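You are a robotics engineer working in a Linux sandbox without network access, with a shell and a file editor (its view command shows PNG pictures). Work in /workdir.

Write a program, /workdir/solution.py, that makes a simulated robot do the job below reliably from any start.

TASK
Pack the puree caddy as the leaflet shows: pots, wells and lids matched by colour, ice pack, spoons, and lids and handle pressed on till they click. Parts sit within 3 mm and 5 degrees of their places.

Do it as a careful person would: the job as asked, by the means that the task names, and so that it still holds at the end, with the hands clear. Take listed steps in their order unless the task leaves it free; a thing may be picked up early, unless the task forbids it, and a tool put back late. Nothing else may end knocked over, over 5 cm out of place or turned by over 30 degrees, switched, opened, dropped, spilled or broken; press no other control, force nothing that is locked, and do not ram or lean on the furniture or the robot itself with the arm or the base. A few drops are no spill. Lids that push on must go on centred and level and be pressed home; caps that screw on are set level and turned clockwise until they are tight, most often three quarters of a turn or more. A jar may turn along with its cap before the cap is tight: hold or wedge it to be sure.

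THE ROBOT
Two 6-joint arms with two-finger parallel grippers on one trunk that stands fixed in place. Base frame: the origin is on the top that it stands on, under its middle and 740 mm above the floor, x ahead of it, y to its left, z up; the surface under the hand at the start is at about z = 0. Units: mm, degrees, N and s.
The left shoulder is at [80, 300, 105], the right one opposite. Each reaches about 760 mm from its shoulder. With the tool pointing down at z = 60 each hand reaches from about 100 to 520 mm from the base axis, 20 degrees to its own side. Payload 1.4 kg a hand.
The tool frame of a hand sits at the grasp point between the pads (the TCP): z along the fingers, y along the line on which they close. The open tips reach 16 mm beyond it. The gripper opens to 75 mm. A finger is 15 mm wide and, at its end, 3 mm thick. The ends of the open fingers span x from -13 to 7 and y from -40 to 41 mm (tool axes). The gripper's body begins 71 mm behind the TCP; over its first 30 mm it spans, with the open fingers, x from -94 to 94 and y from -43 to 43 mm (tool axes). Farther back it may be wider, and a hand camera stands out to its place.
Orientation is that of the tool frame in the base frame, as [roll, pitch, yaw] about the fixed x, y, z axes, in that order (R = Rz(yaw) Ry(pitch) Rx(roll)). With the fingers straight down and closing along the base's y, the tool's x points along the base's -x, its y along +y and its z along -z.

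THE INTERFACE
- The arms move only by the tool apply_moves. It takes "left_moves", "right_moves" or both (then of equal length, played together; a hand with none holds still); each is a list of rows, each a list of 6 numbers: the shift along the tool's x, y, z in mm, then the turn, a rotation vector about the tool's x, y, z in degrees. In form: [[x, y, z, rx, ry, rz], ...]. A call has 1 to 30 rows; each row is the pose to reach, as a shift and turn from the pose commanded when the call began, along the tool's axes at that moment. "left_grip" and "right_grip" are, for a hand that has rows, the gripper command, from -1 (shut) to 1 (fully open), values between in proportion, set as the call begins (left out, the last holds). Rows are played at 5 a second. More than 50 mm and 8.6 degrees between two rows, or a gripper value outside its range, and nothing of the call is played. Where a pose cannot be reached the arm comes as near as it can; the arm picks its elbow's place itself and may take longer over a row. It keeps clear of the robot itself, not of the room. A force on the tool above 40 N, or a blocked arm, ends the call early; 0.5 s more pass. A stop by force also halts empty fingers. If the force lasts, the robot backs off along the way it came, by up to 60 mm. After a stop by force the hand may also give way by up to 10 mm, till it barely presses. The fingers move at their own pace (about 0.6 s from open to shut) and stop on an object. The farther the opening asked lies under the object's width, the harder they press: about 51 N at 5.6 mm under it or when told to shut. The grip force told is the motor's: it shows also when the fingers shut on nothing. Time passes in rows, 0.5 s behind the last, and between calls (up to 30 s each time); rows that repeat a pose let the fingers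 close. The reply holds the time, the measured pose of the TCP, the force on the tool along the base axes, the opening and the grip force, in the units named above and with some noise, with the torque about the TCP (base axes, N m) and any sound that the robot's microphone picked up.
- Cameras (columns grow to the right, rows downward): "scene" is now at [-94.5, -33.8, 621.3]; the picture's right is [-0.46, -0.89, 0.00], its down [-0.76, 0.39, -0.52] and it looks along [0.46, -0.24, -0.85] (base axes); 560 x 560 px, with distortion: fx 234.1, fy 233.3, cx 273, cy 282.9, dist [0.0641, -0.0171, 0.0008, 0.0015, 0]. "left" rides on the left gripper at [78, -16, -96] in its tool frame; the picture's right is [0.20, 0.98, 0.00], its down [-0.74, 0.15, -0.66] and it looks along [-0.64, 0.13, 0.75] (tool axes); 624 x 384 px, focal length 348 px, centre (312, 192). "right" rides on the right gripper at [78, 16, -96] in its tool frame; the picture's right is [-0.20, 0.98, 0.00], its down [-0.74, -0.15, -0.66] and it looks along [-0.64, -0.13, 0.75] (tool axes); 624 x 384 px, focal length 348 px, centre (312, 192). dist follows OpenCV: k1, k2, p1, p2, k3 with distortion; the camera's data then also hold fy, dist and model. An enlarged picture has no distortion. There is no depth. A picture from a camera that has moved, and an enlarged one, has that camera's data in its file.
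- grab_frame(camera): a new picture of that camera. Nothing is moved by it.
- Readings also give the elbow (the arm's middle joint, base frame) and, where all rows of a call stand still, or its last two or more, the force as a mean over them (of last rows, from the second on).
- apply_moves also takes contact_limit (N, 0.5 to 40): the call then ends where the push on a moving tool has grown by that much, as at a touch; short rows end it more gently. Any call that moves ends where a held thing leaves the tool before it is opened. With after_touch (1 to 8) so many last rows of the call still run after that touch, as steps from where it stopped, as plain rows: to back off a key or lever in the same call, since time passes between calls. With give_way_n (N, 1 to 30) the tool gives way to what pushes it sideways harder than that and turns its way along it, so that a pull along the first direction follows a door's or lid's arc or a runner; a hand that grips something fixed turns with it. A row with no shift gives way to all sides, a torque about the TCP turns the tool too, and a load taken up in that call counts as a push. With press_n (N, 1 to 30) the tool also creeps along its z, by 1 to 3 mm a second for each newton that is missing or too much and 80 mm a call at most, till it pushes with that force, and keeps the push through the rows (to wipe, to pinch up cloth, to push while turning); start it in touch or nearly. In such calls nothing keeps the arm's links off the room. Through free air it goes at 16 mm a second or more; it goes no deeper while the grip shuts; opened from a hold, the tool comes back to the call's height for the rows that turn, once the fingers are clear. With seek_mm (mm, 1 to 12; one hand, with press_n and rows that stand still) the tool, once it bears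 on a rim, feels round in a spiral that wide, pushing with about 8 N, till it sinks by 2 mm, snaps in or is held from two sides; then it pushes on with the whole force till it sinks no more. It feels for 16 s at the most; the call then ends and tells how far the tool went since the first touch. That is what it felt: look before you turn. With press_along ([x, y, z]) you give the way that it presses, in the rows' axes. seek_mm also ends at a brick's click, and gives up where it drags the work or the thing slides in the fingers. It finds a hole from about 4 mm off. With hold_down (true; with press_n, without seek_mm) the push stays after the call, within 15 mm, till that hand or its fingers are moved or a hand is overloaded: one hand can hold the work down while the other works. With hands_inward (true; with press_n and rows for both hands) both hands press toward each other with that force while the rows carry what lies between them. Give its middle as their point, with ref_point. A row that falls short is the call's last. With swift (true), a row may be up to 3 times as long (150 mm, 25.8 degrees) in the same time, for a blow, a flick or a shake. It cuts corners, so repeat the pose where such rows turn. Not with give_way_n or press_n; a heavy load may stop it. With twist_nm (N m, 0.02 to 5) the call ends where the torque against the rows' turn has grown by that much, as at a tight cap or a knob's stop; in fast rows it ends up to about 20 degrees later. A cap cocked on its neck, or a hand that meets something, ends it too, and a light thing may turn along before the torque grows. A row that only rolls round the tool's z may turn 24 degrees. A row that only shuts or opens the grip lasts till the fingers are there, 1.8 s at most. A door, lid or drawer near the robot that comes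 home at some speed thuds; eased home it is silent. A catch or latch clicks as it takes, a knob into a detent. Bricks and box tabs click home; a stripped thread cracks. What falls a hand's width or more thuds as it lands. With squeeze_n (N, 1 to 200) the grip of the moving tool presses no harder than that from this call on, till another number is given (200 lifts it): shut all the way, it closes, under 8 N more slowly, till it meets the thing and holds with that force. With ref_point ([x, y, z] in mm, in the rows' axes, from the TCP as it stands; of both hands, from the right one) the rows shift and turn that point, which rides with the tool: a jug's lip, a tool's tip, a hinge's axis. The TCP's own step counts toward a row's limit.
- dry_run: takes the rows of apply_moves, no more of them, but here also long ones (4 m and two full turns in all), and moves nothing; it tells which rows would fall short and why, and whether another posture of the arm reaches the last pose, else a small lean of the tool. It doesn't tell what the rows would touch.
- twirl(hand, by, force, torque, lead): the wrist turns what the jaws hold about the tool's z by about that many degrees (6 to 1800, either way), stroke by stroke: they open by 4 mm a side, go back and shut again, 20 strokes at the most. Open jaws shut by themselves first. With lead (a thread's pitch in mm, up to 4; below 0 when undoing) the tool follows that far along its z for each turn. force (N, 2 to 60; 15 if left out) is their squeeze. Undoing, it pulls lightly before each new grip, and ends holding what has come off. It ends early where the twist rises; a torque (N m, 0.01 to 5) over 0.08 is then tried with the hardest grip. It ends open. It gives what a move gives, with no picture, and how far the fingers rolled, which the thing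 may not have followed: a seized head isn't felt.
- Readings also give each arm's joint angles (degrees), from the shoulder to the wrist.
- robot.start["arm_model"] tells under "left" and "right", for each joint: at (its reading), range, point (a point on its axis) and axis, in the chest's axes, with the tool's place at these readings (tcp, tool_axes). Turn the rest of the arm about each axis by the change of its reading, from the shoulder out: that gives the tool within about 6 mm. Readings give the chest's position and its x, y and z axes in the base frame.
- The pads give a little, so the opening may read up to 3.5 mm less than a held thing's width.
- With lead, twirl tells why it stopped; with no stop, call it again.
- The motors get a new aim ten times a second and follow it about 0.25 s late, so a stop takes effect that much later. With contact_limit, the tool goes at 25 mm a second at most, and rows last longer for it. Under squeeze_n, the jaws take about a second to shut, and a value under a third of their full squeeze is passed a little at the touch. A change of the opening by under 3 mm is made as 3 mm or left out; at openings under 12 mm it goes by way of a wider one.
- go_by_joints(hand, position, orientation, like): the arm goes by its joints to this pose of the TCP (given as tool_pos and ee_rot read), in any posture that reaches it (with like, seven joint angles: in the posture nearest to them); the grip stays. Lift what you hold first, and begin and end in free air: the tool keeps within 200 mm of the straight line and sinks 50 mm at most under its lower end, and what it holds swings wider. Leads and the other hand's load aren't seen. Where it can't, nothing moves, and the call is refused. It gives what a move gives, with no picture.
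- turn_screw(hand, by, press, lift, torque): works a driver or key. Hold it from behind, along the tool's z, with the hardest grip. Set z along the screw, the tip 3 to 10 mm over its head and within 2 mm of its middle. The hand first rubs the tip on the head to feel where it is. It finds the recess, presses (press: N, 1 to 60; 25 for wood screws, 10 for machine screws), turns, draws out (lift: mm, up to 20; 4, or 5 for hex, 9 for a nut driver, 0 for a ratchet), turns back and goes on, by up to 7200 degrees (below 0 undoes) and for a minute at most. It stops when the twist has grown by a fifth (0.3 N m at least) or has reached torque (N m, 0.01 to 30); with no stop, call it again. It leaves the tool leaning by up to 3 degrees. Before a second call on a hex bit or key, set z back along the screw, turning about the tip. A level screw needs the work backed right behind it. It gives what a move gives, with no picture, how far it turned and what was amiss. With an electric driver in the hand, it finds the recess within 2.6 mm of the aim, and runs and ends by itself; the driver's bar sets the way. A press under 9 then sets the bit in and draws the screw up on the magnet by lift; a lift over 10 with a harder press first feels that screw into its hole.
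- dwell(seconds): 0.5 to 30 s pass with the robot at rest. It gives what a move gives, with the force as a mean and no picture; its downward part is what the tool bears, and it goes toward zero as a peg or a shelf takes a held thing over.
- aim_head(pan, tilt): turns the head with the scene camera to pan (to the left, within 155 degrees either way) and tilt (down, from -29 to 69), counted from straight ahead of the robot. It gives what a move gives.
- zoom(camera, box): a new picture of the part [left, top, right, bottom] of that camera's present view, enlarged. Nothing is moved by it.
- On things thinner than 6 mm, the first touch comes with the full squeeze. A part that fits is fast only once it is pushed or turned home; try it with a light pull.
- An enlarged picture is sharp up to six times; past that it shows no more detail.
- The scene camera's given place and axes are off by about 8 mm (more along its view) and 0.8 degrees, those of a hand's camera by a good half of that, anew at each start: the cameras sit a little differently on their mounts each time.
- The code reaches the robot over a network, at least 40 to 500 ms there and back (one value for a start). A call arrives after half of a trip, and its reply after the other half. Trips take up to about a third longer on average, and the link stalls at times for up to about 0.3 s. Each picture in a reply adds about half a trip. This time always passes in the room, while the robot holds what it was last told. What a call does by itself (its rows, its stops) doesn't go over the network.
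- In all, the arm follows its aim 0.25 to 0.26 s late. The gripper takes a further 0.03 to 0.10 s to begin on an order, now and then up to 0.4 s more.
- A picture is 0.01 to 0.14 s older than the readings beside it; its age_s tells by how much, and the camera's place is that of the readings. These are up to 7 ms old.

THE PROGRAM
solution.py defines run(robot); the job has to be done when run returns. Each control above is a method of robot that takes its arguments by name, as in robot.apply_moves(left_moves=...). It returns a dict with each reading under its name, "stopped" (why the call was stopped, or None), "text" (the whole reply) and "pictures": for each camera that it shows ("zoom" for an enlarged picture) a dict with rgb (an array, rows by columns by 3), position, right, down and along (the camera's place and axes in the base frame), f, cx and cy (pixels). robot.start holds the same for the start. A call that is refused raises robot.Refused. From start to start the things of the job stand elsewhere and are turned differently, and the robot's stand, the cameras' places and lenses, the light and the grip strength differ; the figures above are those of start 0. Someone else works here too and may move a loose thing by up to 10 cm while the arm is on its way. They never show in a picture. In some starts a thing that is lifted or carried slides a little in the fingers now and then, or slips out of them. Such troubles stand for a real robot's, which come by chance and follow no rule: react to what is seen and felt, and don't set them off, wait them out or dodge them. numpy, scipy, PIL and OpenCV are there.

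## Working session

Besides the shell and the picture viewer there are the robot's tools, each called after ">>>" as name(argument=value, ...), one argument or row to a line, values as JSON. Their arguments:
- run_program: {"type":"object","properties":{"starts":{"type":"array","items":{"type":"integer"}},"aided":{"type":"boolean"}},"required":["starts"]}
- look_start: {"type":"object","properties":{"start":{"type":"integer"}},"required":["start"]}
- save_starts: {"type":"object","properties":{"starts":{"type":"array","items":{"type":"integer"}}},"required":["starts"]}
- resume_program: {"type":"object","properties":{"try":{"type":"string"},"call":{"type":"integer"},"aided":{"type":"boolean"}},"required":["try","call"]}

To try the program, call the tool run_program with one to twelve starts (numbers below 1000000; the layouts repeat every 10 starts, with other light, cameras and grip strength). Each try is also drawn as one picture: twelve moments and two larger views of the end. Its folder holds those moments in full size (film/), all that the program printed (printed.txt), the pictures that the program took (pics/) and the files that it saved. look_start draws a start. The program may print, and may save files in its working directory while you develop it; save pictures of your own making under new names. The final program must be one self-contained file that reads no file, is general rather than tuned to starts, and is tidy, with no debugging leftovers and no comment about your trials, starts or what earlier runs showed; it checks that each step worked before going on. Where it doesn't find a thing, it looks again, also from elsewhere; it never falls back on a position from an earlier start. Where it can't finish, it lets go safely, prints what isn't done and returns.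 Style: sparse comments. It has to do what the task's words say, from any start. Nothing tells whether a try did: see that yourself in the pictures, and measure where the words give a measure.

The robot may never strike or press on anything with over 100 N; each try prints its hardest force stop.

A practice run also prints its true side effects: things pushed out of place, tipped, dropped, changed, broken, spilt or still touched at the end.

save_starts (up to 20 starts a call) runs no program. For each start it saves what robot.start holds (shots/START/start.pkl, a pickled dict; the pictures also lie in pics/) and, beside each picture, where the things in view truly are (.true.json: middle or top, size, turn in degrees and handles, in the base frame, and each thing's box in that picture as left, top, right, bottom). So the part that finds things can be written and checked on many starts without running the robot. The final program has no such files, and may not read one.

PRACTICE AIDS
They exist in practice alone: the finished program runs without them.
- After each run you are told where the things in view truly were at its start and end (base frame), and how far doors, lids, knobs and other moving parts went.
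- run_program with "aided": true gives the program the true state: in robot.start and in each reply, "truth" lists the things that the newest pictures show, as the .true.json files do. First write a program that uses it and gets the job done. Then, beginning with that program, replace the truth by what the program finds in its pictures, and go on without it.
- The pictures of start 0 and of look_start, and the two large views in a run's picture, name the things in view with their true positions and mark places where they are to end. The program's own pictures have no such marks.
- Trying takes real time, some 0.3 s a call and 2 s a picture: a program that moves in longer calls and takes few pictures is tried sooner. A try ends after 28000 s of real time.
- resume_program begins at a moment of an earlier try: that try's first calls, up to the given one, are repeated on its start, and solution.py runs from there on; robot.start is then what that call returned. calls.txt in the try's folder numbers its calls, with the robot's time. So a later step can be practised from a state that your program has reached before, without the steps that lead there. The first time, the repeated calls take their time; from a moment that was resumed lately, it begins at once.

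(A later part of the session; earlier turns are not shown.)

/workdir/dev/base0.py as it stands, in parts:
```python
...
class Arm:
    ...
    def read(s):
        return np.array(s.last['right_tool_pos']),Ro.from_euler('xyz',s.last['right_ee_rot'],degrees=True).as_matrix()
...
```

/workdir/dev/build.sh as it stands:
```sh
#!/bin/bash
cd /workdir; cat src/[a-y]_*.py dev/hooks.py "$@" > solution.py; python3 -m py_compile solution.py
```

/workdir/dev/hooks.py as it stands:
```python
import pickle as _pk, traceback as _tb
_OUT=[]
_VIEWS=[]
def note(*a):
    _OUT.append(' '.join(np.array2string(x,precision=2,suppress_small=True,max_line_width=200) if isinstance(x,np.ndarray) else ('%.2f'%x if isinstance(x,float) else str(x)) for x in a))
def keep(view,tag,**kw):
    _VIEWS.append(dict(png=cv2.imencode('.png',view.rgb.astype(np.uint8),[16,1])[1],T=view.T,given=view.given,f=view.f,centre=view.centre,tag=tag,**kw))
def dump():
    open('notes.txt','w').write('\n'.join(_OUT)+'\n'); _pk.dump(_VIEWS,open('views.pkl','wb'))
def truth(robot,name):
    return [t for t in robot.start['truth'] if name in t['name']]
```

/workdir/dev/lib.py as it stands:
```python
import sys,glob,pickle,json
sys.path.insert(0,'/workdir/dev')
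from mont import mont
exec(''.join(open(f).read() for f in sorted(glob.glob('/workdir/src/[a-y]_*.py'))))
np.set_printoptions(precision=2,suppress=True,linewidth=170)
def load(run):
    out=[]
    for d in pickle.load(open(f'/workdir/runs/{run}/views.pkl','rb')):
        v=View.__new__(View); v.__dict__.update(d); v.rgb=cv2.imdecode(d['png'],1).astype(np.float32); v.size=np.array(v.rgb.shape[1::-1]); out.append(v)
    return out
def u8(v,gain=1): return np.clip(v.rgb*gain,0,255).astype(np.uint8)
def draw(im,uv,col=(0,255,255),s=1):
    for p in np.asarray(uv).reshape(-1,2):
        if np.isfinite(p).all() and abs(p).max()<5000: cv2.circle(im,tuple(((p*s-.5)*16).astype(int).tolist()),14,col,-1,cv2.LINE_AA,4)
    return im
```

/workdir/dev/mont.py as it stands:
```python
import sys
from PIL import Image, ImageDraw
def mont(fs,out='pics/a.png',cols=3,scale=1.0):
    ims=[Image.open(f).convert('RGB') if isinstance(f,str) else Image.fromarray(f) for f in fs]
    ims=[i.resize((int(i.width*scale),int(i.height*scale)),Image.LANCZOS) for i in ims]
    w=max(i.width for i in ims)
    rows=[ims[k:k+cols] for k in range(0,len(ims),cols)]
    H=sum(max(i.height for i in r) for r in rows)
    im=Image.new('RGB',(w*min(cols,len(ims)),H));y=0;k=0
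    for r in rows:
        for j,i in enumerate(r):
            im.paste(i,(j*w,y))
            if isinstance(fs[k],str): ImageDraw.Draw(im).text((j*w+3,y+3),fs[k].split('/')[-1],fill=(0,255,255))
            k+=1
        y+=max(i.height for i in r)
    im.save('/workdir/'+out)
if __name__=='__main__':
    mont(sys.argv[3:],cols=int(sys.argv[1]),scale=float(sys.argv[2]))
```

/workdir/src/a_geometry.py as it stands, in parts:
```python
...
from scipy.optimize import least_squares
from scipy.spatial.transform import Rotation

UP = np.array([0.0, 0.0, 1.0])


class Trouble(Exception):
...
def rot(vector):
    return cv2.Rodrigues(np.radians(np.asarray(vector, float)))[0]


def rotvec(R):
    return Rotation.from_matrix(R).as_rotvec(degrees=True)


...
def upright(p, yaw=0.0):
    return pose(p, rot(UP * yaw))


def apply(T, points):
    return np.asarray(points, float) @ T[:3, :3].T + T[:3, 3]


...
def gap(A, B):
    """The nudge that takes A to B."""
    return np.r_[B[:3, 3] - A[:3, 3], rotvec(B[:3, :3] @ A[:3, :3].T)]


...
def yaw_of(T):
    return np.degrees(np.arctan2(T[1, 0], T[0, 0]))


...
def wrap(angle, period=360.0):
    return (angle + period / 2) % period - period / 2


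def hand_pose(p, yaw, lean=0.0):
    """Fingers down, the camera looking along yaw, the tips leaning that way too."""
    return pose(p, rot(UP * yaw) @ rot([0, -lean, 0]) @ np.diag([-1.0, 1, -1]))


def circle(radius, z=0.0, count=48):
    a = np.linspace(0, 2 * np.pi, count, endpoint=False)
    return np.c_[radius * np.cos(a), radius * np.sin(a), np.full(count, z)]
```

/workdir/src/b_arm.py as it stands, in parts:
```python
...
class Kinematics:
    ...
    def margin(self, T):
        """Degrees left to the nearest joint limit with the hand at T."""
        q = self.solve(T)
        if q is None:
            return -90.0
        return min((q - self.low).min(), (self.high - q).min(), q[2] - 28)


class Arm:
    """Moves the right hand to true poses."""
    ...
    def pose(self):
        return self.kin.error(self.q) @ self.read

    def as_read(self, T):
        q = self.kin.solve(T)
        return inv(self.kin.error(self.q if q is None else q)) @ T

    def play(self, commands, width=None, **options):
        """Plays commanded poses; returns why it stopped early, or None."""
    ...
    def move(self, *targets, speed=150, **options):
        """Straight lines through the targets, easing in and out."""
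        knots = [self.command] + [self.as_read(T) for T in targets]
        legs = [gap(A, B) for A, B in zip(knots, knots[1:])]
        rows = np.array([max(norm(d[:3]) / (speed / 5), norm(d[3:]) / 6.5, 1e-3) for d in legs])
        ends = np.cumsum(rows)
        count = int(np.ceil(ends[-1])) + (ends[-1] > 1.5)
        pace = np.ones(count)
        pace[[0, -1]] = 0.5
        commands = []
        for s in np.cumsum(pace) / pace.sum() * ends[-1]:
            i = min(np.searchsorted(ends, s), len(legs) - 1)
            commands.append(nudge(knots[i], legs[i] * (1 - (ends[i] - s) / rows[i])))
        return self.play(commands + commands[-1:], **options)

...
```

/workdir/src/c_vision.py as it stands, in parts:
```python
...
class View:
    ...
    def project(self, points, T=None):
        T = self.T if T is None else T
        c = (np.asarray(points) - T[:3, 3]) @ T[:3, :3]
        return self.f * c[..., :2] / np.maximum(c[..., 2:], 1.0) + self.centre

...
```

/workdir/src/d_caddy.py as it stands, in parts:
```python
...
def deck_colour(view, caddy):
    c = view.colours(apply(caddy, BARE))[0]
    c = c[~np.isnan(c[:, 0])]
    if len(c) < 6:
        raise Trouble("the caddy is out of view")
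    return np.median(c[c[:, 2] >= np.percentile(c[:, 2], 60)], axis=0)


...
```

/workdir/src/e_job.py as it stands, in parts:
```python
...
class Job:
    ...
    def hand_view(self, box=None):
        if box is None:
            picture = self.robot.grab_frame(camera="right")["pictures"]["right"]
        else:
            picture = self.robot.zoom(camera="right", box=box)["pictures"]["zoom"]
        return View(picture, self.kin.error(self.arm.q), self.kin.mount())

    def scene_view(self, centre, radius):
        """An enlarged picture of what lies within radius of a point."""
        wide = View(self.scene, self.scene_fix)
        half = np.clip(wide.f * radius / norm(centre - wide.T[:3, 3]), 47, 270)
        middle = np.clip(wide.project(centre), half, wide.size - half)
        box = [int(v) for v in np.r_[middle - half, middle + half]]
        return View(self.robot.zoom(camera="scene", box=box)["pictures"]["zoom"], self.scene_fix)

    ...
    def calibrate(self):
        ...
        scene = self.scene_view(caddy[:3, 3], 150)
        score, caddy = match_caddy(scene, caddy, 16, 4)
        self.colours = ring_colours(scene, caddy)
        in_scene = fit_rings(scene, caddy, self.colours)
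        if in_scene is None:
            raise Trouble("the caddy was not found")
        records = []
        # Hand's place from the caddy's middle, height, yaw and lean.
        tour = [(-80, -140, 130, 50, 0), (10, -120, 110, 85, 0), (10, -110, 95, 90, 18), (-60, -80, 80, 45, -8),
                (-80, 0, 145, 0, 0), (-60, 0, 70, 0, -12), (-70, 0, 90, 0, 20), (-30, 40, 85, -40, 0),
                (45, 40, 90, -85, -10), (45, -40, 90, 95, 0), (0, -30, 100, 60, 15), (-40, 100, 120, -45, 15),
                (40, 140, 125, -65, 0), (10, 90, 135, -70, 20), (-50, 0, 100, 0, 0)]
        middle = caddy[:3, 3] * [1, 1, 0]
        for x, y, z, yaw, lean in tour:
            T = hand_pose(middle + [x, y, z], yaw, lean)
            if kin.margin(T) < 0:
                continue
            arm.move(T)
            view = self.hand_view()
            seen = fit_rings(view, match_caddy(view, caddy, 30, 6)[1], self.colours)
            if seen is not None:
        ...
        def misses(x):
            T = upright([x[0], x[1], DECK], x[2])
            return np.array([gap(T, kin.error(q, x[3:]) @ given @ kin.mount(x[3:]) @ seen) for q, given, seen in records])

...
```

```bash
cd /workdir; cat runs/008*/notes.txt;  python3 -c "
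import sys; sys.path.insert(0,'dev')
from lib import *
V=load('008_start1'); print(len(V))
mont([u8(v,1.5) for v in V[:27:2]+V[-1:]],cols=5,scale=0.55)
"
```

```text
('orange', 'green', 'purple', 'yellow') [ 287.15 -239.94   30.  ] -94.86 15 [0.38 0.42 0.24 0.13 0.09 0.21] [0.81 0.88 0.55 0.21 0.16 0.53]
[ 1.53  0.11 -0.48  0.   -0.14 -1.98  0.89 -0.62  0.03  0.04  0.59  0.55  0.1  -2.15  4.2  -2.   -0.06 -0.64 -0.46]
[ 0.96 -1.7   4.54 -0.04  0.41 -0.5 ]
[{'name': 'left caddy parts board', 'centre': [332.0, 11.0, 7.0], 'size': [200.0, 260.0, 14.0], 'yaw': -87.0, 'tilt': 0, 'foot_top_z': [0.0, 14.0]}, {'name': 'puree caddy leaflet', 'centre': [587.0, -229.0, 133.0], 'size': [420.0, 193.0, 265.0], 'yaw': -90.0, 'tilt': 0, 'foot_top_z': [0.0, 265.0]}, {'name': 'right caddy parts board', 'centre': [325.0, -480.0, 17.0], 'size': [200.0, 260.0, 33.0], 'yaw': -90.0, 'tilt': 0, 'foot_top_z': [0.0, 33.0]}]
[{'name': 'left caddy parts board', 'centre': [332.0, 11.0, 7.0], 'size': [200.0, 260.0, 14.0], 'yaw': -87.0, 'tilt': 0, 'foot_top_z': [0.0, 14.0]}, {'name': 'puree caddy leaflet', 'centre': [587.0, -229.0, 133.0], 'size': [420.0, 193.0, 265.0], 'yaw': -90.0, 'tilt': 0, 'foot_top_z': [0.0, 265.0]}, {'name': 'right caddy parts board', 'centre': [325.0, -480.0, 17.0], 'size': [200.0, 260.0, 33.0], 'yaw': -90.0, 'tilt': 0, 'foot_top_z': [0.0, 33.0]}]
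[{'name': 'left caddy parts board', 'centre': [332.0, 11.0, 7.0], 'size': [200.0, 260.0, 14.0], 'yaw': -87.0, 'tilt': 0, 'foot_top_z': [0.0, 14.0]}, {'name': 'puree caddy leaflet', 'centre': [587.0, -229.0, 133.0], 'size': [420.0, 193.0, 265.0], 'yaw': -90.0, 'tilt': 0, 'foot_top_z': [0.0, 265.0]}, {'name': 'right caddy parts board', 'centre': [325.0, -480.0, 17.0], 'size': [200.0, 260.0, 33.0], 'yaw': -90.0, 'tilt': 0, 'foot_top_z': [0.0, 33.0]}]
54
```

View /workdir/pics/a.png

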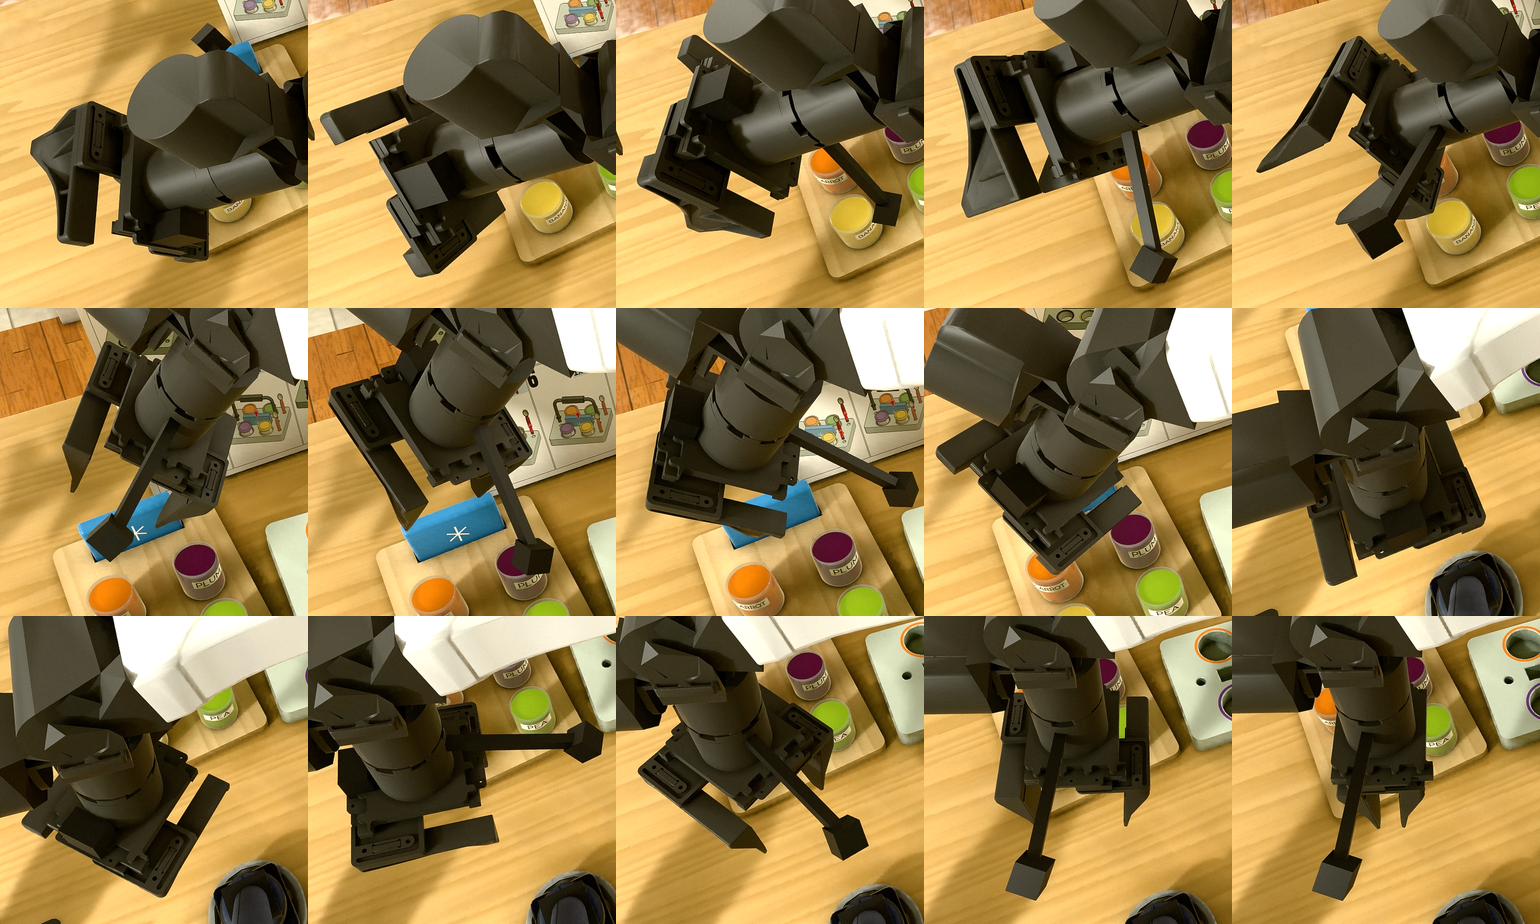

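```bash
cd /workdir; grep -v -E "s (zoom|apply_moves|grab_frame)$" runs/008_start1/calls.txt runs/007*/calls.txt; python3 -c "
import sys; sys.path.insert(0,'dev')
from lib import *
V=load('008_start1')
print([tuple(np.round(v.hand[:3,3]).astype(int).tolist()) for v in V[::1]])
for w in (75,20):
  x,y,z=np.meshgrid(np.arange(-120,110,1.5),np.arange(-100,101,1.5),np.arange(-110,24,2.),indexing='ij')
  P=np.stack([x,y,z],-1).reshape(-1,3); bad=np.zeros(len(P),int); seen=np.zeros(len(P),int)
  for v in V:
    if abs(v.width-w)>3: continue
    c=v.rgb; dark=((c.max(2)-c.min(2)<22)&(c.max(2)<125))|(c.min(2)>150)&(c.max(2)-c.min(2)<40)
    dark=cv2.dilate(cv2.morphologyEx(dark.astype(np.uint8),cv2.MORPH_CLOSE,np.ones((5,5))),np.ones((2,2)))
    uv=v.project(apply(v.hand,P)).astype(int); ok=((uv>=0)&(uv<560)).all(1)
    bad[ok]+=1-dark[uv[ok,1],uv[ok,0]]; seen+=ok
  m=((bad<=0)&(seen>8)).reshape(x.shape)
  print('width',w)
  for k in list(range(x.shape[2]-1,0,-3)):
    s=m[:,:,k]
    if s.any():
      out=[]
      for side in (y[:,:,k]<0,y[:,:,k]>0):
        t=s&side
        if t.any(): out.append('x %.0f..%.0f y %.0f..%.0f'%(x[:,:,k][t].min(),x[:,:,k][t].max(),y[:,:,k][t].min(),y[:,:,k][t].max()))
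      print(z[0,0,k],out)
  ims=[]
  for k in (64,58,52,46,40,34,28,22,16,8):
    im=np.dstack([m[:,:,k]*255]*3).astype(np.uint8); im[80,:]=(255,0,0); im[:,67]=(255,0,0); im[0]=(0,255,0);im[:,0]=(0,255,0); ims.append(im)
  if w==75: all_=ims
mont(all_+ims,cols=10,scale=1.1)
"
```

```text
runs/008_start1/calls.txt:146 164.2 s aim_head
[(230, 118, 222), (232, 120, 226), (231, 120, 226), (231, 121, 226), (231, 120, 225), (231, 120, 223), (231, 119, 221), (230, 119, 219), (230, 120, 219), (329, 1, 196), (330, 1, 195), (330, 1, 195), (329, 1, 194), (329, 2, 193), (329, 1, 193), (327, -1, 191), (327, -1, 191), (327, -2, 190), (129, 29, 148), (129, 30, 148), (129, 30, 149), (129, 29, 148), (129, 30, 148), (129, 28, 146), (128, 26, 146), (128, 27, 146), (128, 27, 146), (230, 118, 222), (231, 120, 226), (232, 120, 226), (231, 120, 226), (232, 121, 225), (231, 120, 223), (230, 119, 219), (230, 120, 220), (230, 119, 219), (330, 1, 196), (330, 0, 195), (329, 1, 195), (329, 1, 195), (329, 1, 194), (328, 0, 192), (327, -1, 191), (327, -1, 190), (327, -2, 190), (128, 30, 148), (129, 30, 148), (129, 30, 148), (129, 30, 149), (130, 30, 148), (129, 29, 147), (128, 27, 147), (128, 26, 147), (128, 27, 146)]
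width 75
-20.0 ['x -54..-33 y 42..47']
-26.0 ['x -48..-42 y -48..-26', 'x -63..-21 y 42..50']
-32.0 ['x -54..-32 y -54..-30', 'x -69..-12 y 28..53']
-38.0 ['x -70..-20 y -58..-1', 'x -74..-8 y 0..56']
-44.0 ['x -70..-16 y -60..-1', 'x -82..-4 y 0..58']
-50.0 ['x -70..-9 y -61..-1', 'x -87..-2 y 0..59']
-56.0 ['x -74..-2 y -61..-1', 'x -90..2 y 0..60']
-62.0 ['x -74..4 y -61..-1', 'x -93..2 y 0..60']
-68.0 ['x -75..4 y -61..-1', 'x -94..-3 y 0..60']
-74.0 ['x -74..3 y -54..-1', 'x -92..4 y 0..53']
-80.0 ['x -80..3 y -49..-1', 'x -94..4 y 0..46']
-86.0 ['x -82..2 y -42..-1', 'x -84..-3 y 0..38']
-92.0 ['x -78..2 y -31..-1', 'x -86..-12 y 0..36']
-98.0 ['x -75..4 y -25..-1', 'x -88..-18 y 0..34']
-104.0 ['x -92..15 y -16..-1', 'x -90..-56 y 0..17']
width 20
-2.0 ['x -38..-28 y -8..-2']
-8.0 ['x -46..-27 y -13..-1', 'x -46..-27 y 0..0']
-14.0 ['x -52..-26 y -22..-1', 'x -52..-32 y 0..14']
-20.0 ['x -60..-28 y -20..-1', 'x -56..-27 y 0..6']
-26.0 ['x -64..-30 y -22..-1', 'x -58..-32 y 0..10']
-32.0 ['x -69..-32 y -26..-1', 'x -62..-33 y 0..11']
-38.0 ['x -68..-33 y -25..-1', 'x -81..-33 y 0..24']
-44.0 ['x -68..-34 y -22..-1', 'x -81..-34 y 0..22']
-50.0 ['x -82..-2 y -31..-1', 'x -87..-2 y 0..26']
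-56.0 ['x -70..-44 y -16..-1', 'x -90..-38 y 0..30']
-62.0 ['x -70..6 y -12..-1', 'x -92..4 y 0..32']
-68.0 ['x -66..6 y -28..-1', 'x -94..2 y 0..35']
-74.0 ['x -69..4 y -28..-1', 'x -94..2 y 0..34']
-80.0 ['x -69..4 y -22..-1', 'x -94..3 y 0..40']
-86.0 ['x -69..-4 y -16..-1', 'x -84..-3 y 0..38']
-92.0 ['x -86..-12 y 0..34']
-98.0 ['x -72..6 y -16..-1', 'x -88..-20 y 0..32']
-104.0 ['x -90..15 y -13..-1', 'x -90..-57 y 0..16']
```

View /workdir/pics/a.png

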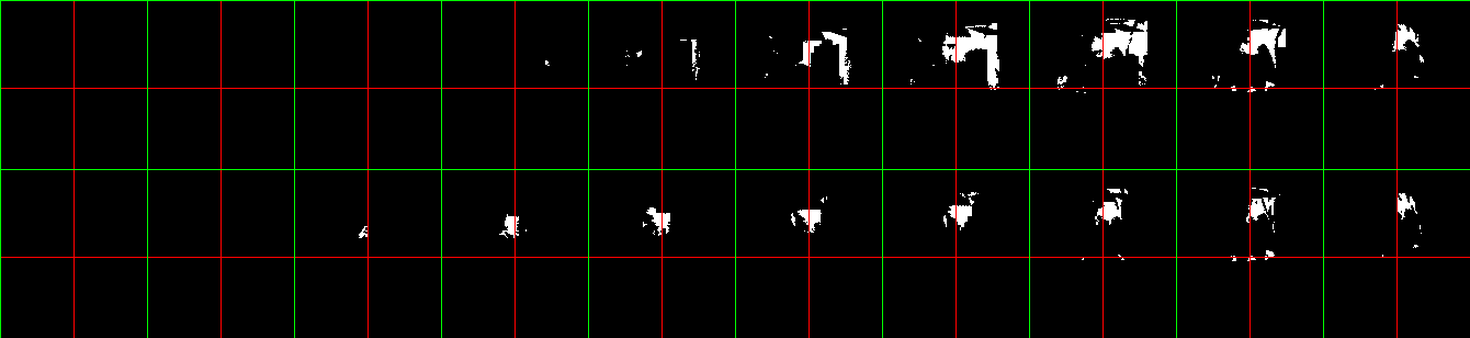

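```bash
cd /workdir; python3 -c "
import sys; sys.path.insert(0,'dev')
from lib import *
V=load('008_start1')
ims=[]
for i in (4,6,7,8,10,13):
  v=V[i]; im=u8(v,1.5)
  draw(im,v.project(apply(v.hand,[[x,y,16] for x in np.arange(-13,8,2) for y in (-37.5,37.5)])))
  draw(im,v.project(apply(v.hand,[[0,0,z] for z in range(-100,1,5)])),(255,0,0))
  draw(im,v.project(apply(v.hand,[[-44,0,z] for z in range(-140,-60,5)])),(0,255,0))
  draw(im,v.project(apply(v.hand,[[78,16,-96]])),(255,0,255))
  ims.append(im)
mont(ims,cols=3,scale=1)
"; cat runs/008_start1/printed.txt | head; sed -n 1,40p runs/008_start1/calls.txt | tr '\n' ';'
```

```text
1 0.1 s zoom;2 0.5 s zoom;3 3.2 s apply_moves;4 3.2 s grab_frame;5 5.7 s apply_moves;6 5.8 s grab_frame;7 7.5 s apply_moves;8 7.6 s grab_frame;9 10.4 s apply_moves;10 10.5 s grab_frame;11 13.2 s apply_moves;12 13.3 s grab_frame;13 15.1 s apply_moves;14 15.2 s grab_frame;15 17.5 s apply_moves;16 17.6 s grab_frame;17 20.1 s apply_moves;18 20.1 s grab_frame;19 22.8 s apply_moves;20 22.9 s grab_frame;21 24.9 s apply_moves;22 25.0 s grab_frame;23 26.1 s apply_moves;24 26.2 s grab_frame;25 27.2 s apply_moves;26 27.3 s grab_frame;27 28.8 s apply_moves;28 28.9 s grab_frame;29 30.0 s apply_moves;30 30.1 s grab_frame;31 33.6 s apply_moves;32 33.6 s grab_frame;33 39.2 s apply_moves;34 40.8 s apply_moves;35 45.8 s apply_moves;36 45.9 s zoom;37 47.7 s apply_moves;38 47.8 s zoom;39 49.6 s apply_moves;40 49.7 s zoom;
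```

View /workdir/pics/a.png

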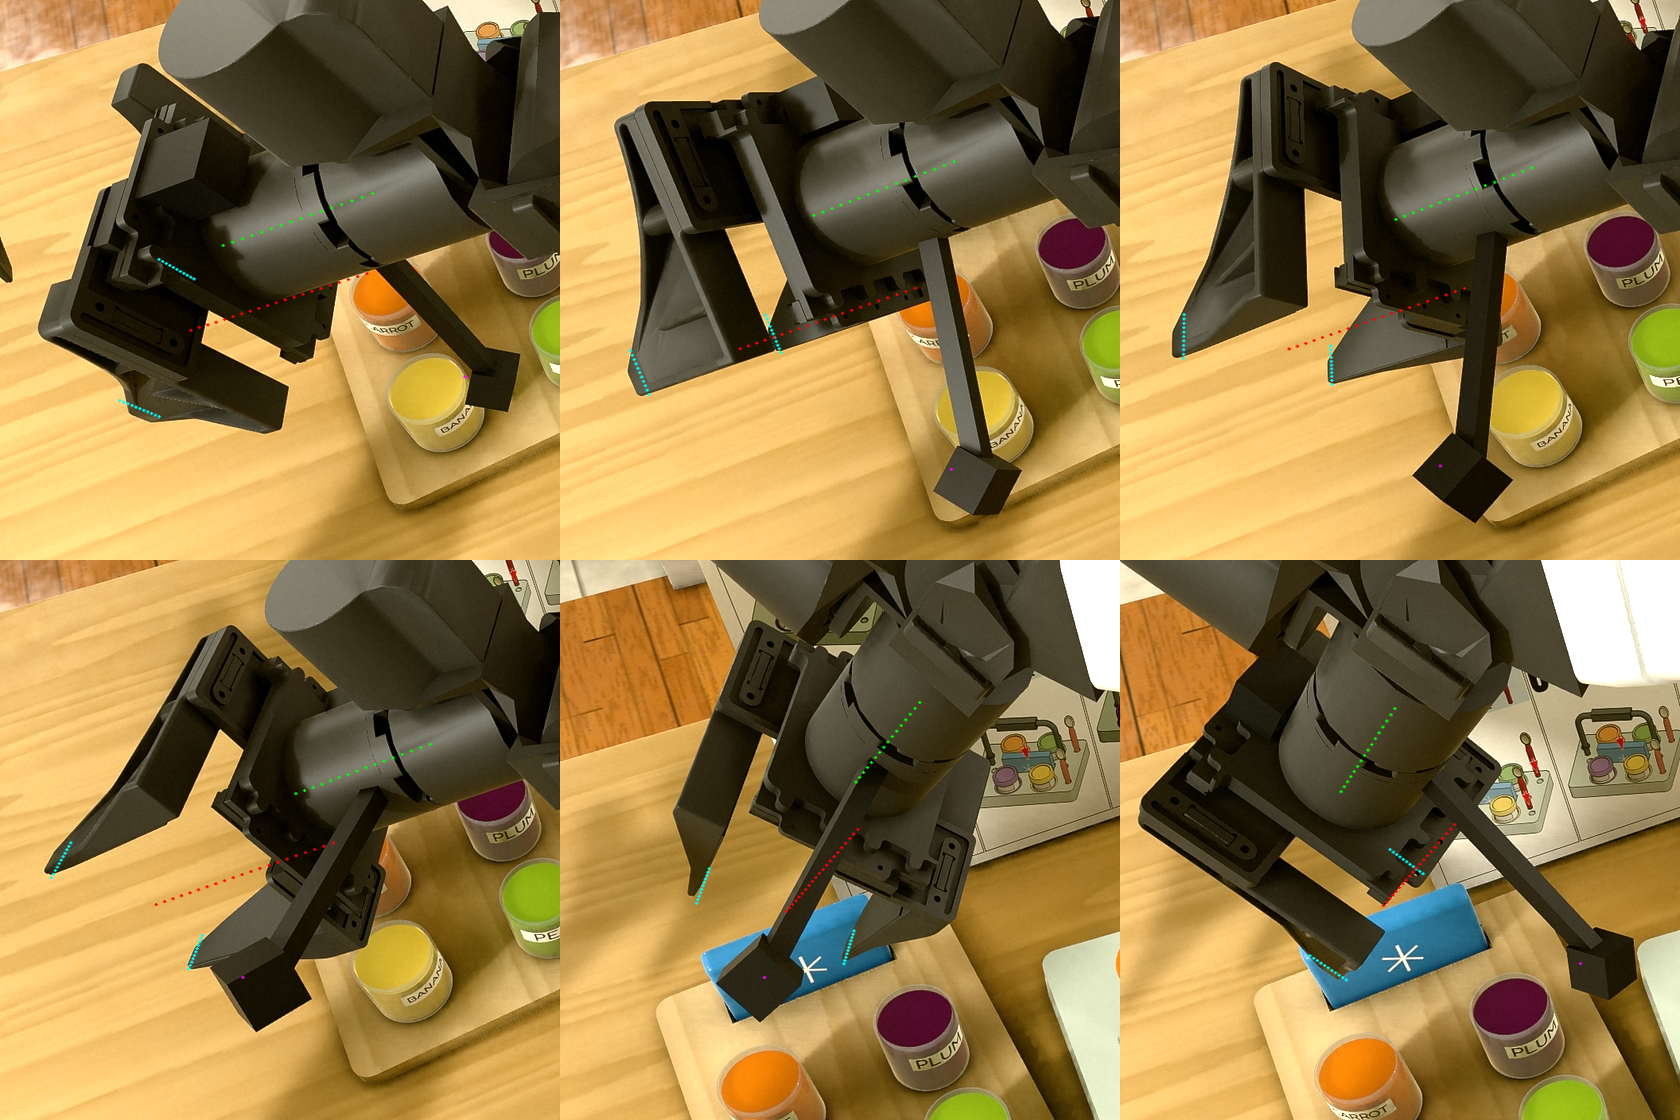

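```bash
cd /workdir; sed -n 19,31p runs/007_start9/calls.txt | tr '\n' ';'; python3 -c "
import sys; sys.path.insert(0,'dev')
from lib import *
V=load('008_start1')
for w in (75,):
  x,y,z=np.meshgrid(np.arange(-120,110,1.5),np.arange(-100,101,1.5),np.arange(-110,24,2.),indexing='ij')
  P=np.stack([x,y,z],-1).reshape(-1,3); bad=np.zeros(len(P),int); seen=np.zeros(len(P),int)
  for v in V:
    if abs(v.width-w)>3: continue
    c=v.rgb; dark=(c[...,0]-c[...,2]<38)&(c[...,0]-c[...,1]<18)&(c[...,1]-c[...,0]<12)&(c[...,2]-c[...,0]<8)
    dark=cv2.dilate(cv2.morphologyEx(dark.astype(np.uint8),cv2.MORPH_CLOSE,np.ones((3,3))),np.ones((5,5)))
    uv=v.project(apply(v.hand,P)).astype(int); ok=((uv>=0)&(uv<560)).all(1)
    bad[ok]+=1-dark[uv[ok,1],uv[ok,0]]; seen+=ok
  m=((bad<=1)&(seen>8)).reshape(x.shape)
  for k in list(range(x.shape[2]-1,0,-3)):
    s=m[:,:,k]
    if s.any():
      out=[]
      for side in (y[:,:,k]<-30,y[:,:,k]>30):
        t=s&side
        if t.any(): out.append('x %.0f..%.0f y %.0f..%.0f'%(x[:,:,k][t].min(),x[:,:,k][t].max(),y[:,:,k][t].min(),y[:,:,k][t].max()))
      print(z[0,0,k],out)
  ims=[]
  for k in (62,56,50,44,38,32,26,20,14,8):
    im=np.dstack([m[:,:,k]*255]*3).astype(np.uint8); im[80,:]=(255,0,0); im[:,67]=(255,0,0); im[0]=(0,255,0);im[:,0]=(0,255,0); ims.append(im)
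mont(ims,cols=5,scale=1.6)
"
```

```text
19 28.3 s apply_moves;20 28.6 s grab_frame;21 31.6 s apply_moves;22 31.9 s grab_frame;23 33.5 s apply_moves;24 33.9 s grab_frame;25 35.4 s apply_moves;26 35.8 s grab_frame;27 37.8 s apply_moves;28 38.1 s grab_frame;29 39.7 s apply_moves;30 40.1 s grab_frame;31 44.5 s apply_moves;22.0 ['x -64..2 y -62..-40']
16.0 ['x -69..4 y -62..-37', 'x -9..-2 y 38..40']
10.0 ['x -15..6 y -46..-37', 'x -14..4 y 40..42']
4.0 ['x -21..6 y -50..-37', 'x -20..4 y 40..44']
-2.0 ['x -30..6 y -55..-37', 'x -42..4 y 30..47']
-8.0 ['x -36..8 y -60..-32', 'x -46..6 y 30..48']
-14.0 ['x -46..8 y -62..-31', 'x -56..6 y 30..50']
-20.0 ['x -57..9 y -62..-31', 'x -66..4 y 30..53']
-26.0 ['x -64..9 y -62..-31', 'x -70..6 y 30..54']
-32.0 ['x -75..9 y -62..-31', 'x -78..6 y 30..56']
-38.0 ['x -84..9 y -64..-31', 'x -84..6 y 30..59']
-44.0 ['x -90..10 y -64..-31', 'x -88..6 y 30..60']
-50.0 ['x -93..8 y -64..-31', 'x -93..6 y 30..62']
-56.0 ['x -94..8 y -62..-31', 'x -94..4 y 30..62']
-62.0 ['x -96..8 y -62..-31', 'x -96..4 y 30..64']
-68.0 ['x -93..6 y -62..-31', 'x -94..-3 y 30..62']
-74.0 ['x -88..8 y -60..-31', 'x -93..-2 y 30..58']
-80.0 ['x -92..9 y -55..-31', 'x -88..-3 y 30..56']
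-86.0 ['x -94..15 y -52..-31', 'x -86..-4 y 30..47']
-92.0 ['x -96..18 y -54..-31', 'x -81..-8 y 30..50']
-98.0 ['x -96..4 y -49..-31', 'x -76..-12 y 30..44']
-104.0 ['x -98..-30 y -49..-31', 'x -63..90 y 30..44']
```

View /workdir/pics/a.png

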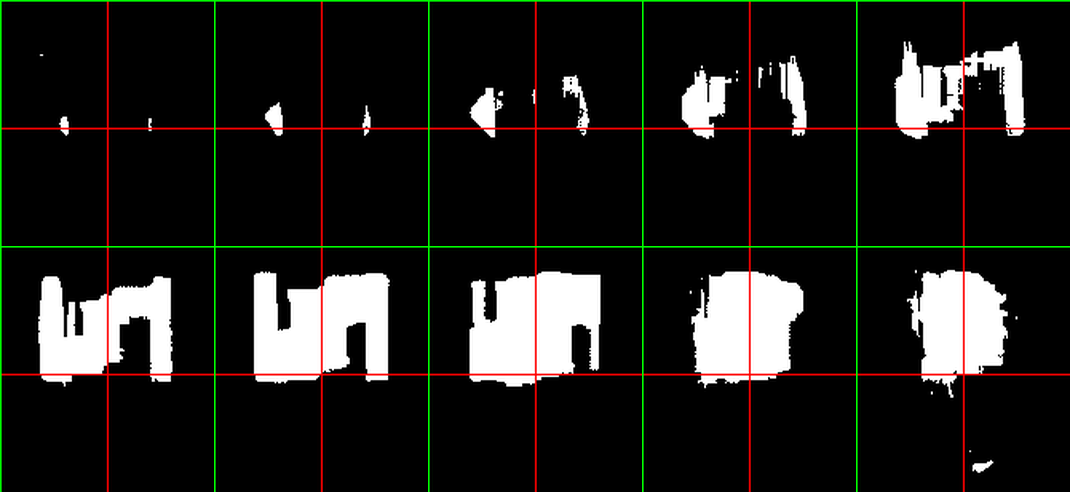

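```bash
cd /workdir; cat > dev/cols.py <<'E'
from lib import *
R={}
for s in range(19):
    st=pickle.load(open(f'/workdir/shots/{s}/start.pkl','rb'))
    tr=json.load(open(f'/workdir/shots/{s}/pics/000_scene.true.json'))['things']
    p=st['pictures']['scene']; rgb=p['rgb'].astype(np.float32)
    def box(t,fx,fy): 
        b=t['box']; return rgb[int(b[1]+(b[3]-b[1])*fy),int(b[0]+(b[2]-b[0])*fx)]
    b=tr[0]['box']; c=rgb[b[1]:b[3],b[0]:b[2]].reshape(-1,3); c=c[c[:,2]>np.percentile(c[:,2],65)]; w=np.median(c,0)
    R.setdefault('white',[]).append(w)
    for t in tr[1:]:
        if 'box' not in t: continue
        n=t['name']
        if 'puree pot' in n: R.setdefault(n,[]).append(box(t,.45,.38)/w)
        elif 'lid' in n and 'orange' not in n: R.setdefault(n,[]).append(box(t,.5,.45)/w)
        elif 'ice' in n: R.setdefault(n,[]).append(box(t,.3,.5)/w)
    R.setdefault('table',[]).append(rgb[b[3]+25,b[0]+20]/w)
    p=st['pictures']['right']; rgb=p['rgb'].astype(np.float32); tr=json.load(open(f'/workdir/shots/{s}/pics/000_right.true.json'))['things']
    if 'box' in tr[0]:
        b=tr[0]['box']; c=rgb[b[1]:b[3],b[0]:b[2]].reshape(-1,3); c=c[c[:,2]>np.percentile(c[:,2],70)]; w=np.median(c,0); R.setdefault('hwhite',[]).append(w)
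        for t in tr:
            if 'box' in t and 'lid' in t['name'] and 'green' not in t['name']: R.setdefault('h '+t['name'],[]).append(box(t,.5,.5)/w)
        R.setdefault('h table',[]).append(rgb[30,300]/w); R.setdefault('h board',[]).append(rgb[120,380]/w);R.setdefault('h finger',[]).append(rgb[300,500]/w)
for k,v in R.items():
    v=np.array(v,np.float32); h=cv2.cvtColor(v[None],cv2.COLOR_RGB2HSV)[0]
    print('%-22s'%k,np.median(v,0),'H',np.percentile(h[:,0],[0,50,100]).round(),'S',np.percentile(h[:,1],[0,50,100]),'V',np.percentile(h[:,2],[0,50,100]))
print(np.array(R['white']).astype(int).tolist()); print(np.array(R['hwhite']).astype(int).tolist())
E
cd dev; python3 cols.py
```

```text
white                  [148. 147. 124.] H [42. 60. 85.] S [0.11 0.15 0.25] V [117. 150. 196.]
carrot puree pot       [1.06 0.56 0.03] H [30. 30. 31.] S [0.95 0.97 0.99] V [0.96 1.06 1.14]
pea puree pot          [0.66 0.79 0.12] H [70. 72. 73.] S [0.8  0.85 0.92] V [0.75 0.79 0.83]
plum puree pot         [0.36 0.05 0.22] H [325. 328. 337.] S [0.76 0.86 0.95] V [0.31 0.36 0.46]
banana puree pot       [0.99 0.81 0.29] H [43. 44. 46.] S [0.65 0.71 0.78] V [0.9  0.99 1.09]
ice pack               [0.22 0.56 0.87] H [207. 209. 210.] S [0.66 0.75 0.78] V [0.78 0.87 0.95]
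green pot lid          [0.53 0.76 0.27] H [85. 89. 92.] S [0.53 0.65 0.72] V [0.74 0.76 0.79]
purple pot lid         [0.64 0.41 0.83] H [270. 274. 276.] S [0.46 0.52 0.56] V [0.8  0.83 0.9 ]
yellow pot lid         [1.15 0.9  0.18] H [44. 45. 46.] S [0.78 0.85 0.91] V [1.1  1.15 1.21]
table                  [1.   0.76 0.45] H [31. 34. 36.] S [0.47 0.54 0.62] V [0.92 1.   1.08]
hwhite                 [180. 185. 159.] H [ 32.  58. 120.] S [0.1  0.15 0.3 ] V [125. 185. 225.]
h orange pot lid       [1.05 0.55 0.05] H [28. 30. 36.] S [0.91 0.96 0.97] V [1.01 1.05 1.51]
h purple pot lid       [0.63 0.4  0.8 ] H [258. 274. 277.] S [0.47 0.51 0.58] V [0.76 0.8  1.24]
h yellow pot lid       [1.09 0.86 0.13] H [45. 46. 55.] S [0.84 0.89 0.92] V [1.04 1.09 1.57]
h table                [0.83 0.62 0.36] H [31. 34. 44.] S [0.47 0.56 0.64] V [0.75 0.83 1.17]
h board                [0.97 0.77 0.6 ] H [27. 29. 36.] S [0.35 0.38 0.96] V [0.89 0.97 1.53]
h finger               [0.19 0.15 0.06] H [35. 39. 51.] S [0.43 0.7  0.95] V [0.16 0.19 0.23]
[[144, 145, 124], [148, 151, 126], [142, 146, 124], [140, 143, 122], [134, 137, 118], [157, 154, 131], [173, 160, 130], [146, 145, 119], [176, 178, 155], [186, 196, 172], [117, 113, 89], [150, 147, 121], [142, 141, 119], [171, 173, 154], [157, 157, 139], [151, 158, 140], [169, 168, 144], [139, 136, 115], [142, 141, 116]]
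[[140, 142, 128], [211, 213, 179], [140, 155, 140], [166, 164, 143], [179, 190, 168], [176, 175, 151], [225, 221, 187], [125, 122, 93], [213, 204, 171], [177, 178, 152], [183, 180, 145], [196, 197, 168], [190, 186, 159], [210, 210, 183], [223, 221, 193], [196, 203, 178], [180, 185, 164], [147, 126, 102], [175, 166, 136]]
```

```bash
cd /workdir; python3 - <<'E'
s=open('src/a_geometry.py').read()
s=s.replace('''def circle(radius''','''def hand_angles(T):
    """A hand pose as position, swing and yaw; straight lines in these never pass the wrist's stop."""
    R = T[:3, :3] @ FINGERS_DOWN
    x, y, z, w = Rotation.from_matrix(R).as_quat()
    yaw = wrap(2 * np.degrees(np.arctan2(z, w)))
    return np.r_[T[:3, 3], rotvec(rot(-UP * yaw) @ R)[:2], yaw]


def from_hand_angles(x):
    return pose(x[:3], rot(UP * x[5]) @ rot([x[3], x[4], 0]) @ FINGERS_DOWN)


def circle(radius''')
s=s.replace("    return pose(p, rot(UP * yaw) @ rot([0, -lean, 0]) @ np.diag([-1.0, 1, -1]))","    return from_hand_angles(np.r_[p, 0, -lean, yaw])")
s=s.replace("UP = np.array([0.0, 0.0, 1.0])\n","UP = np.array([0.0, 0.0, 1.0])\nFINGERS_DOWN = np.diag([-1.0, 1.0, -1.0])\n")
s=s.replace("from scipy.spatial.transform","from scipy.spatial import ConvexHull\nfrom scipy.spatial.transform")
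s+='''def turned(*profile, count=48):
    """Vertices of a body of revolution, from (radius, z) pairs."""
    return np.vstack([circle(r, z, count) for r, z in profile])


def block(x, y, z, rounding=0.0):
    """Vertices of a box over three (low, high) ranges."""
    corners = np.array(list(itertools.product(*[(a + rounding, b - rounding) for a, b in (x, y, z)])), float)
    if not rounding:
        return corners
    ball = turned(*[(np.cos(a), np.sin(a)) for a in np.radians(np.arange(-90, 91, 30))], count=12)
    return (corners[:, None] + rounding * ball).reshape(-1, 3)


class Solid:
    """A convex body."""

    def __init__(self, vertices):
        hull = ConvexHull(vertices)
        self.vertices = vertices[hull.vertices]
        self.faces = np.unique(hull.equations.round(4), axis=0)
        self.edges = np.unique(np.sort([s[[i, i - 1]] for s in hull.simplices for i in range(3)]), axis=0)
        self.edges = vertices[self.edges]

    def distance(self, points):
        return (points @ self.faces[:, :3].T + self.faces[:, 3]).max(1)

    def hides(self, points, eye, grow=0.0):
        """Which of the points the body hides from the eye."""
        start = points @ self.faces[:, :3].T + self.faces[:, 3] - grow
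        rate = (eye - points) @ self.faces[:, :3].T
        cross = -start / np.where(abs(rate) < 1e-9, 1e-9, rate)
        enter = np.where(rate <= -1e-9, cross, 0).max(1).clip(0)
        leave = np.where(rate > -1e-9, cross, 1).min(1)
        return enter < leave

    def skin(self, spacing):
        """Points along its edges."""
        points = [np.linspace(a, b, int(norm(b - a) / spacing) + 2) for a, b in self.edges]
        points = np.vstack(points)
        return points[np.unique((points / spacing * 1.5).round(), axis=0, return_index=True)[1]]


'''
open('src/a_geometry.py','w').write(s)
s=open('src/b_arm.py').read()
a=s.index("        knots = [self.command]"); b=s.index("        return self.play(commands + commands[-1:]")
s=s[:a]+'''        knots = np.array([hand_angles(T) for T in [self.command] + [self.as_read(T) for T in targets]])
        legs = np.diff(knots, axis=0)
        rows = np.maximum(norm(legs[:, :3], axis=1) / (speed / 5), norm(legs[:, 3:], axis=1) / 6.5) + 1e-3
        ends = np.r_[0, np.cumsum(rows)]
        pace = np.ones(int(np.ceil(ends[-1])) + (ends[-1] > 0.5))
        pace[[0, -1]] = 0.5
        commands = [from_hand_angles([np.interp(s, ends, column) for column in knots.T])
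                    for s in np.cumsum(pace) / pace.sum() * ends[-1]]
'''+s[b:]
open('src/b_arm.py','w').write(s)
s=open('src/e_job.py').read()
a=s.index("        tour = ["); b=s.index("        middle = caddy")
s=s[:a]+'''        tour = [(-80, -130, 130, 50, 0), (-60, -80, 80, 45, -8), (-10, -110, 100, 90, 18), (10, -60, 110, 90, 0),
                (45, -30, 85, 95, -10), (0, -30, 100, 60, 15), (-50, -20, 70, 25, 0), (-80, 0, 145, 0, 0),
                (-60, 0, 70, 0, -12), (-70, 0, 90, 0, 22), (-30, 40, 85, -40, 0), (45, 40, 90, -85, -10),
                (0, 50, 100, -90, 22), (40, 140, 125, -65, 0), (10, 90, 135, -70, 20), (-40, 110, 120, -45, 15)]
'''+s[b:]
open('src/e_job.py','w').write(s)
E
cat >> dev/hooks.py <<'E'
_play=Arm.play
def _logged(self,commands,width=None,**o):
    r=_play(self,commands,width,**o)
    if r: note('   STOP',r,'t',self.reply['time_s'],self.pose[:3,3],self.force)
    extra=[l for l in self.reply['text'].split('\n') if not l.startswith(('time_s','left_','right_tool','right_ee','right_wr','right_mean','right_tor','right_wid','right_gra','right_joint','right_elb','right joints','chest','head','truth'))]
    if extra: note('   TEXT t',self.reply['time_s'],extra)
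    return r
Arm.play=_logged
def truths(robot,j,reply=None):
    tr=(reply or robot.start)['truth']
    return {t['name']+('2' if i and tr[i-1]['name']==t['name'] else ''):t for i,t in enumerate(tr)}
E
cat > dev/exp3.py <<'E'
def run(robot):
    try:
        j=Job(robot); j.calibrate(); arm=j.arm
        note(j.colours,j.caddy[:3,3],yaw_of(j.caddy),len(j.misses),j.misses.std(0),abs(j.misses).max(0)); note(j.kin.values); note(gap(np.eye(4),j.scene_fix))
        tr=truths(robot,j)
        tc=tr['puree caddy']; W=j.caddy@inv(upright(tc['centre'][:2]+[30],tc['yaw']))
        at=lambda n: apply(W,tr[n]['centre'])
        hw=deck_colour(j.hand_view(),j.caddy)
        arm.move(hand_pose([230,-380,130],30,0))
        sw=deck_colour(j.scene_view(j.caddy[:3,3],150),j.caddy)
        def shots(tag,T,zoom=None,half=np.array([130,80])):
            m=j.kin.margin(T)
            if m<0: note(tag,'margin',m); return
            arm.move(T); v=j.hand_view(); keep(v,tag,hand=arm.pose,W=W,tr=tr,width=arm.width,white=hw)
            if zoom is not None:
                c=np.clip(v.project(zoom),half,v.size-half); keep(j.hand_view([int(x) for x in np.r_[c-half,c+half]]),tag+'z',hand=arm.pose,W=W,tr=tr,width=arm.width,white=hw)
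        for n,r in (('ice pack',90),('pea puree pot',90),('banana puree pot',90),('carrot puree pot',90)): keep(j.scene_view(at(n),r),'s '+n,W=W,tr=tr,white=sw)
        keep(j.scene_view(np.array([320,0,40.]),260),'s left',W=W,tr=tr,white=sw)
        for n in ('pea puree pot','banana puree pot','carrot puree pot','plum puree pot'):
            p=at(n); az=np.degrees(np.arctan2(p[1]+300,p[0]-60)); d=np.array([np.cos(np.radians(az)),np.sin(np.radians(az)),0])
            shots(n,hand_pose([p[0],p[1],100]-25*d,az,12),p+[0,0,10])
        p=at('ice pack')
        shots('ice a',hand_pose([p[0]-70,p[1]-20,115],20,20),p)
        shots('ice b',hand_pose([p[0]-10,p[1]-60,100],85,28),p)
        arm.move(hand_pose([300,-50,130],45,15))
        for n,r in (('right caddy parts board',130),('caddy handle',100),('feeding spoon',90)): keep(j.scene_view(at(n),r),'s '+n,W=W,tr=tr,white=sw)
        keep(j.scene_view(np.array([320,-480,40.]),260),'s right',W=W,tr=tr,white=sw)
        arm.move(hand_pose([280,-150,140],0,10),hand_pose([240,-380,120],-60,0))
        for n in ('purple pot lid','orange pot lid','yellow pot lid','green pot lid'):
            p=at(n)
            shots(n,hand_pose([p[0]-8,p[1]+10,85],-95,10),p)
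        p=at('feeding spoon')
        arm.move(hand_pose([p[0]-110,p[1],130],-40,10))
        shots('spoon a',hand_pose([p[0]-75,p[1],115],0,25),p+[0,0,10],np.array([170,105]))
        shots('spoon b',hand_pose([p[0]-55,p[1]-40,150],0,15),p,np.array([170,105]))
        shots('spoon c',hand_pose([p[0]-70,p[1]-80,115],0,35),p+[0,-80,10],np.array([170,105]))
        shots('spoon d',hand_pose([p[0]-60,p[1]+60,140],-45,20),p+[20,0,0],np.array([170,105]))
        shots('spoon e',hand_pose([p[0],p[1]+70,155],-90,30),p+[0,0,20],np.array([170,105]))
        shots('spoon f',hand_pose([p[0]+40,p[1]+110,150],-90,35),p+[40,40,20],np.array([170,105]))
    except Exception: note(_tb.format_exc())
    dump()
E
dev/build.sh dev/exp3.py
```

```text
(no output)
```

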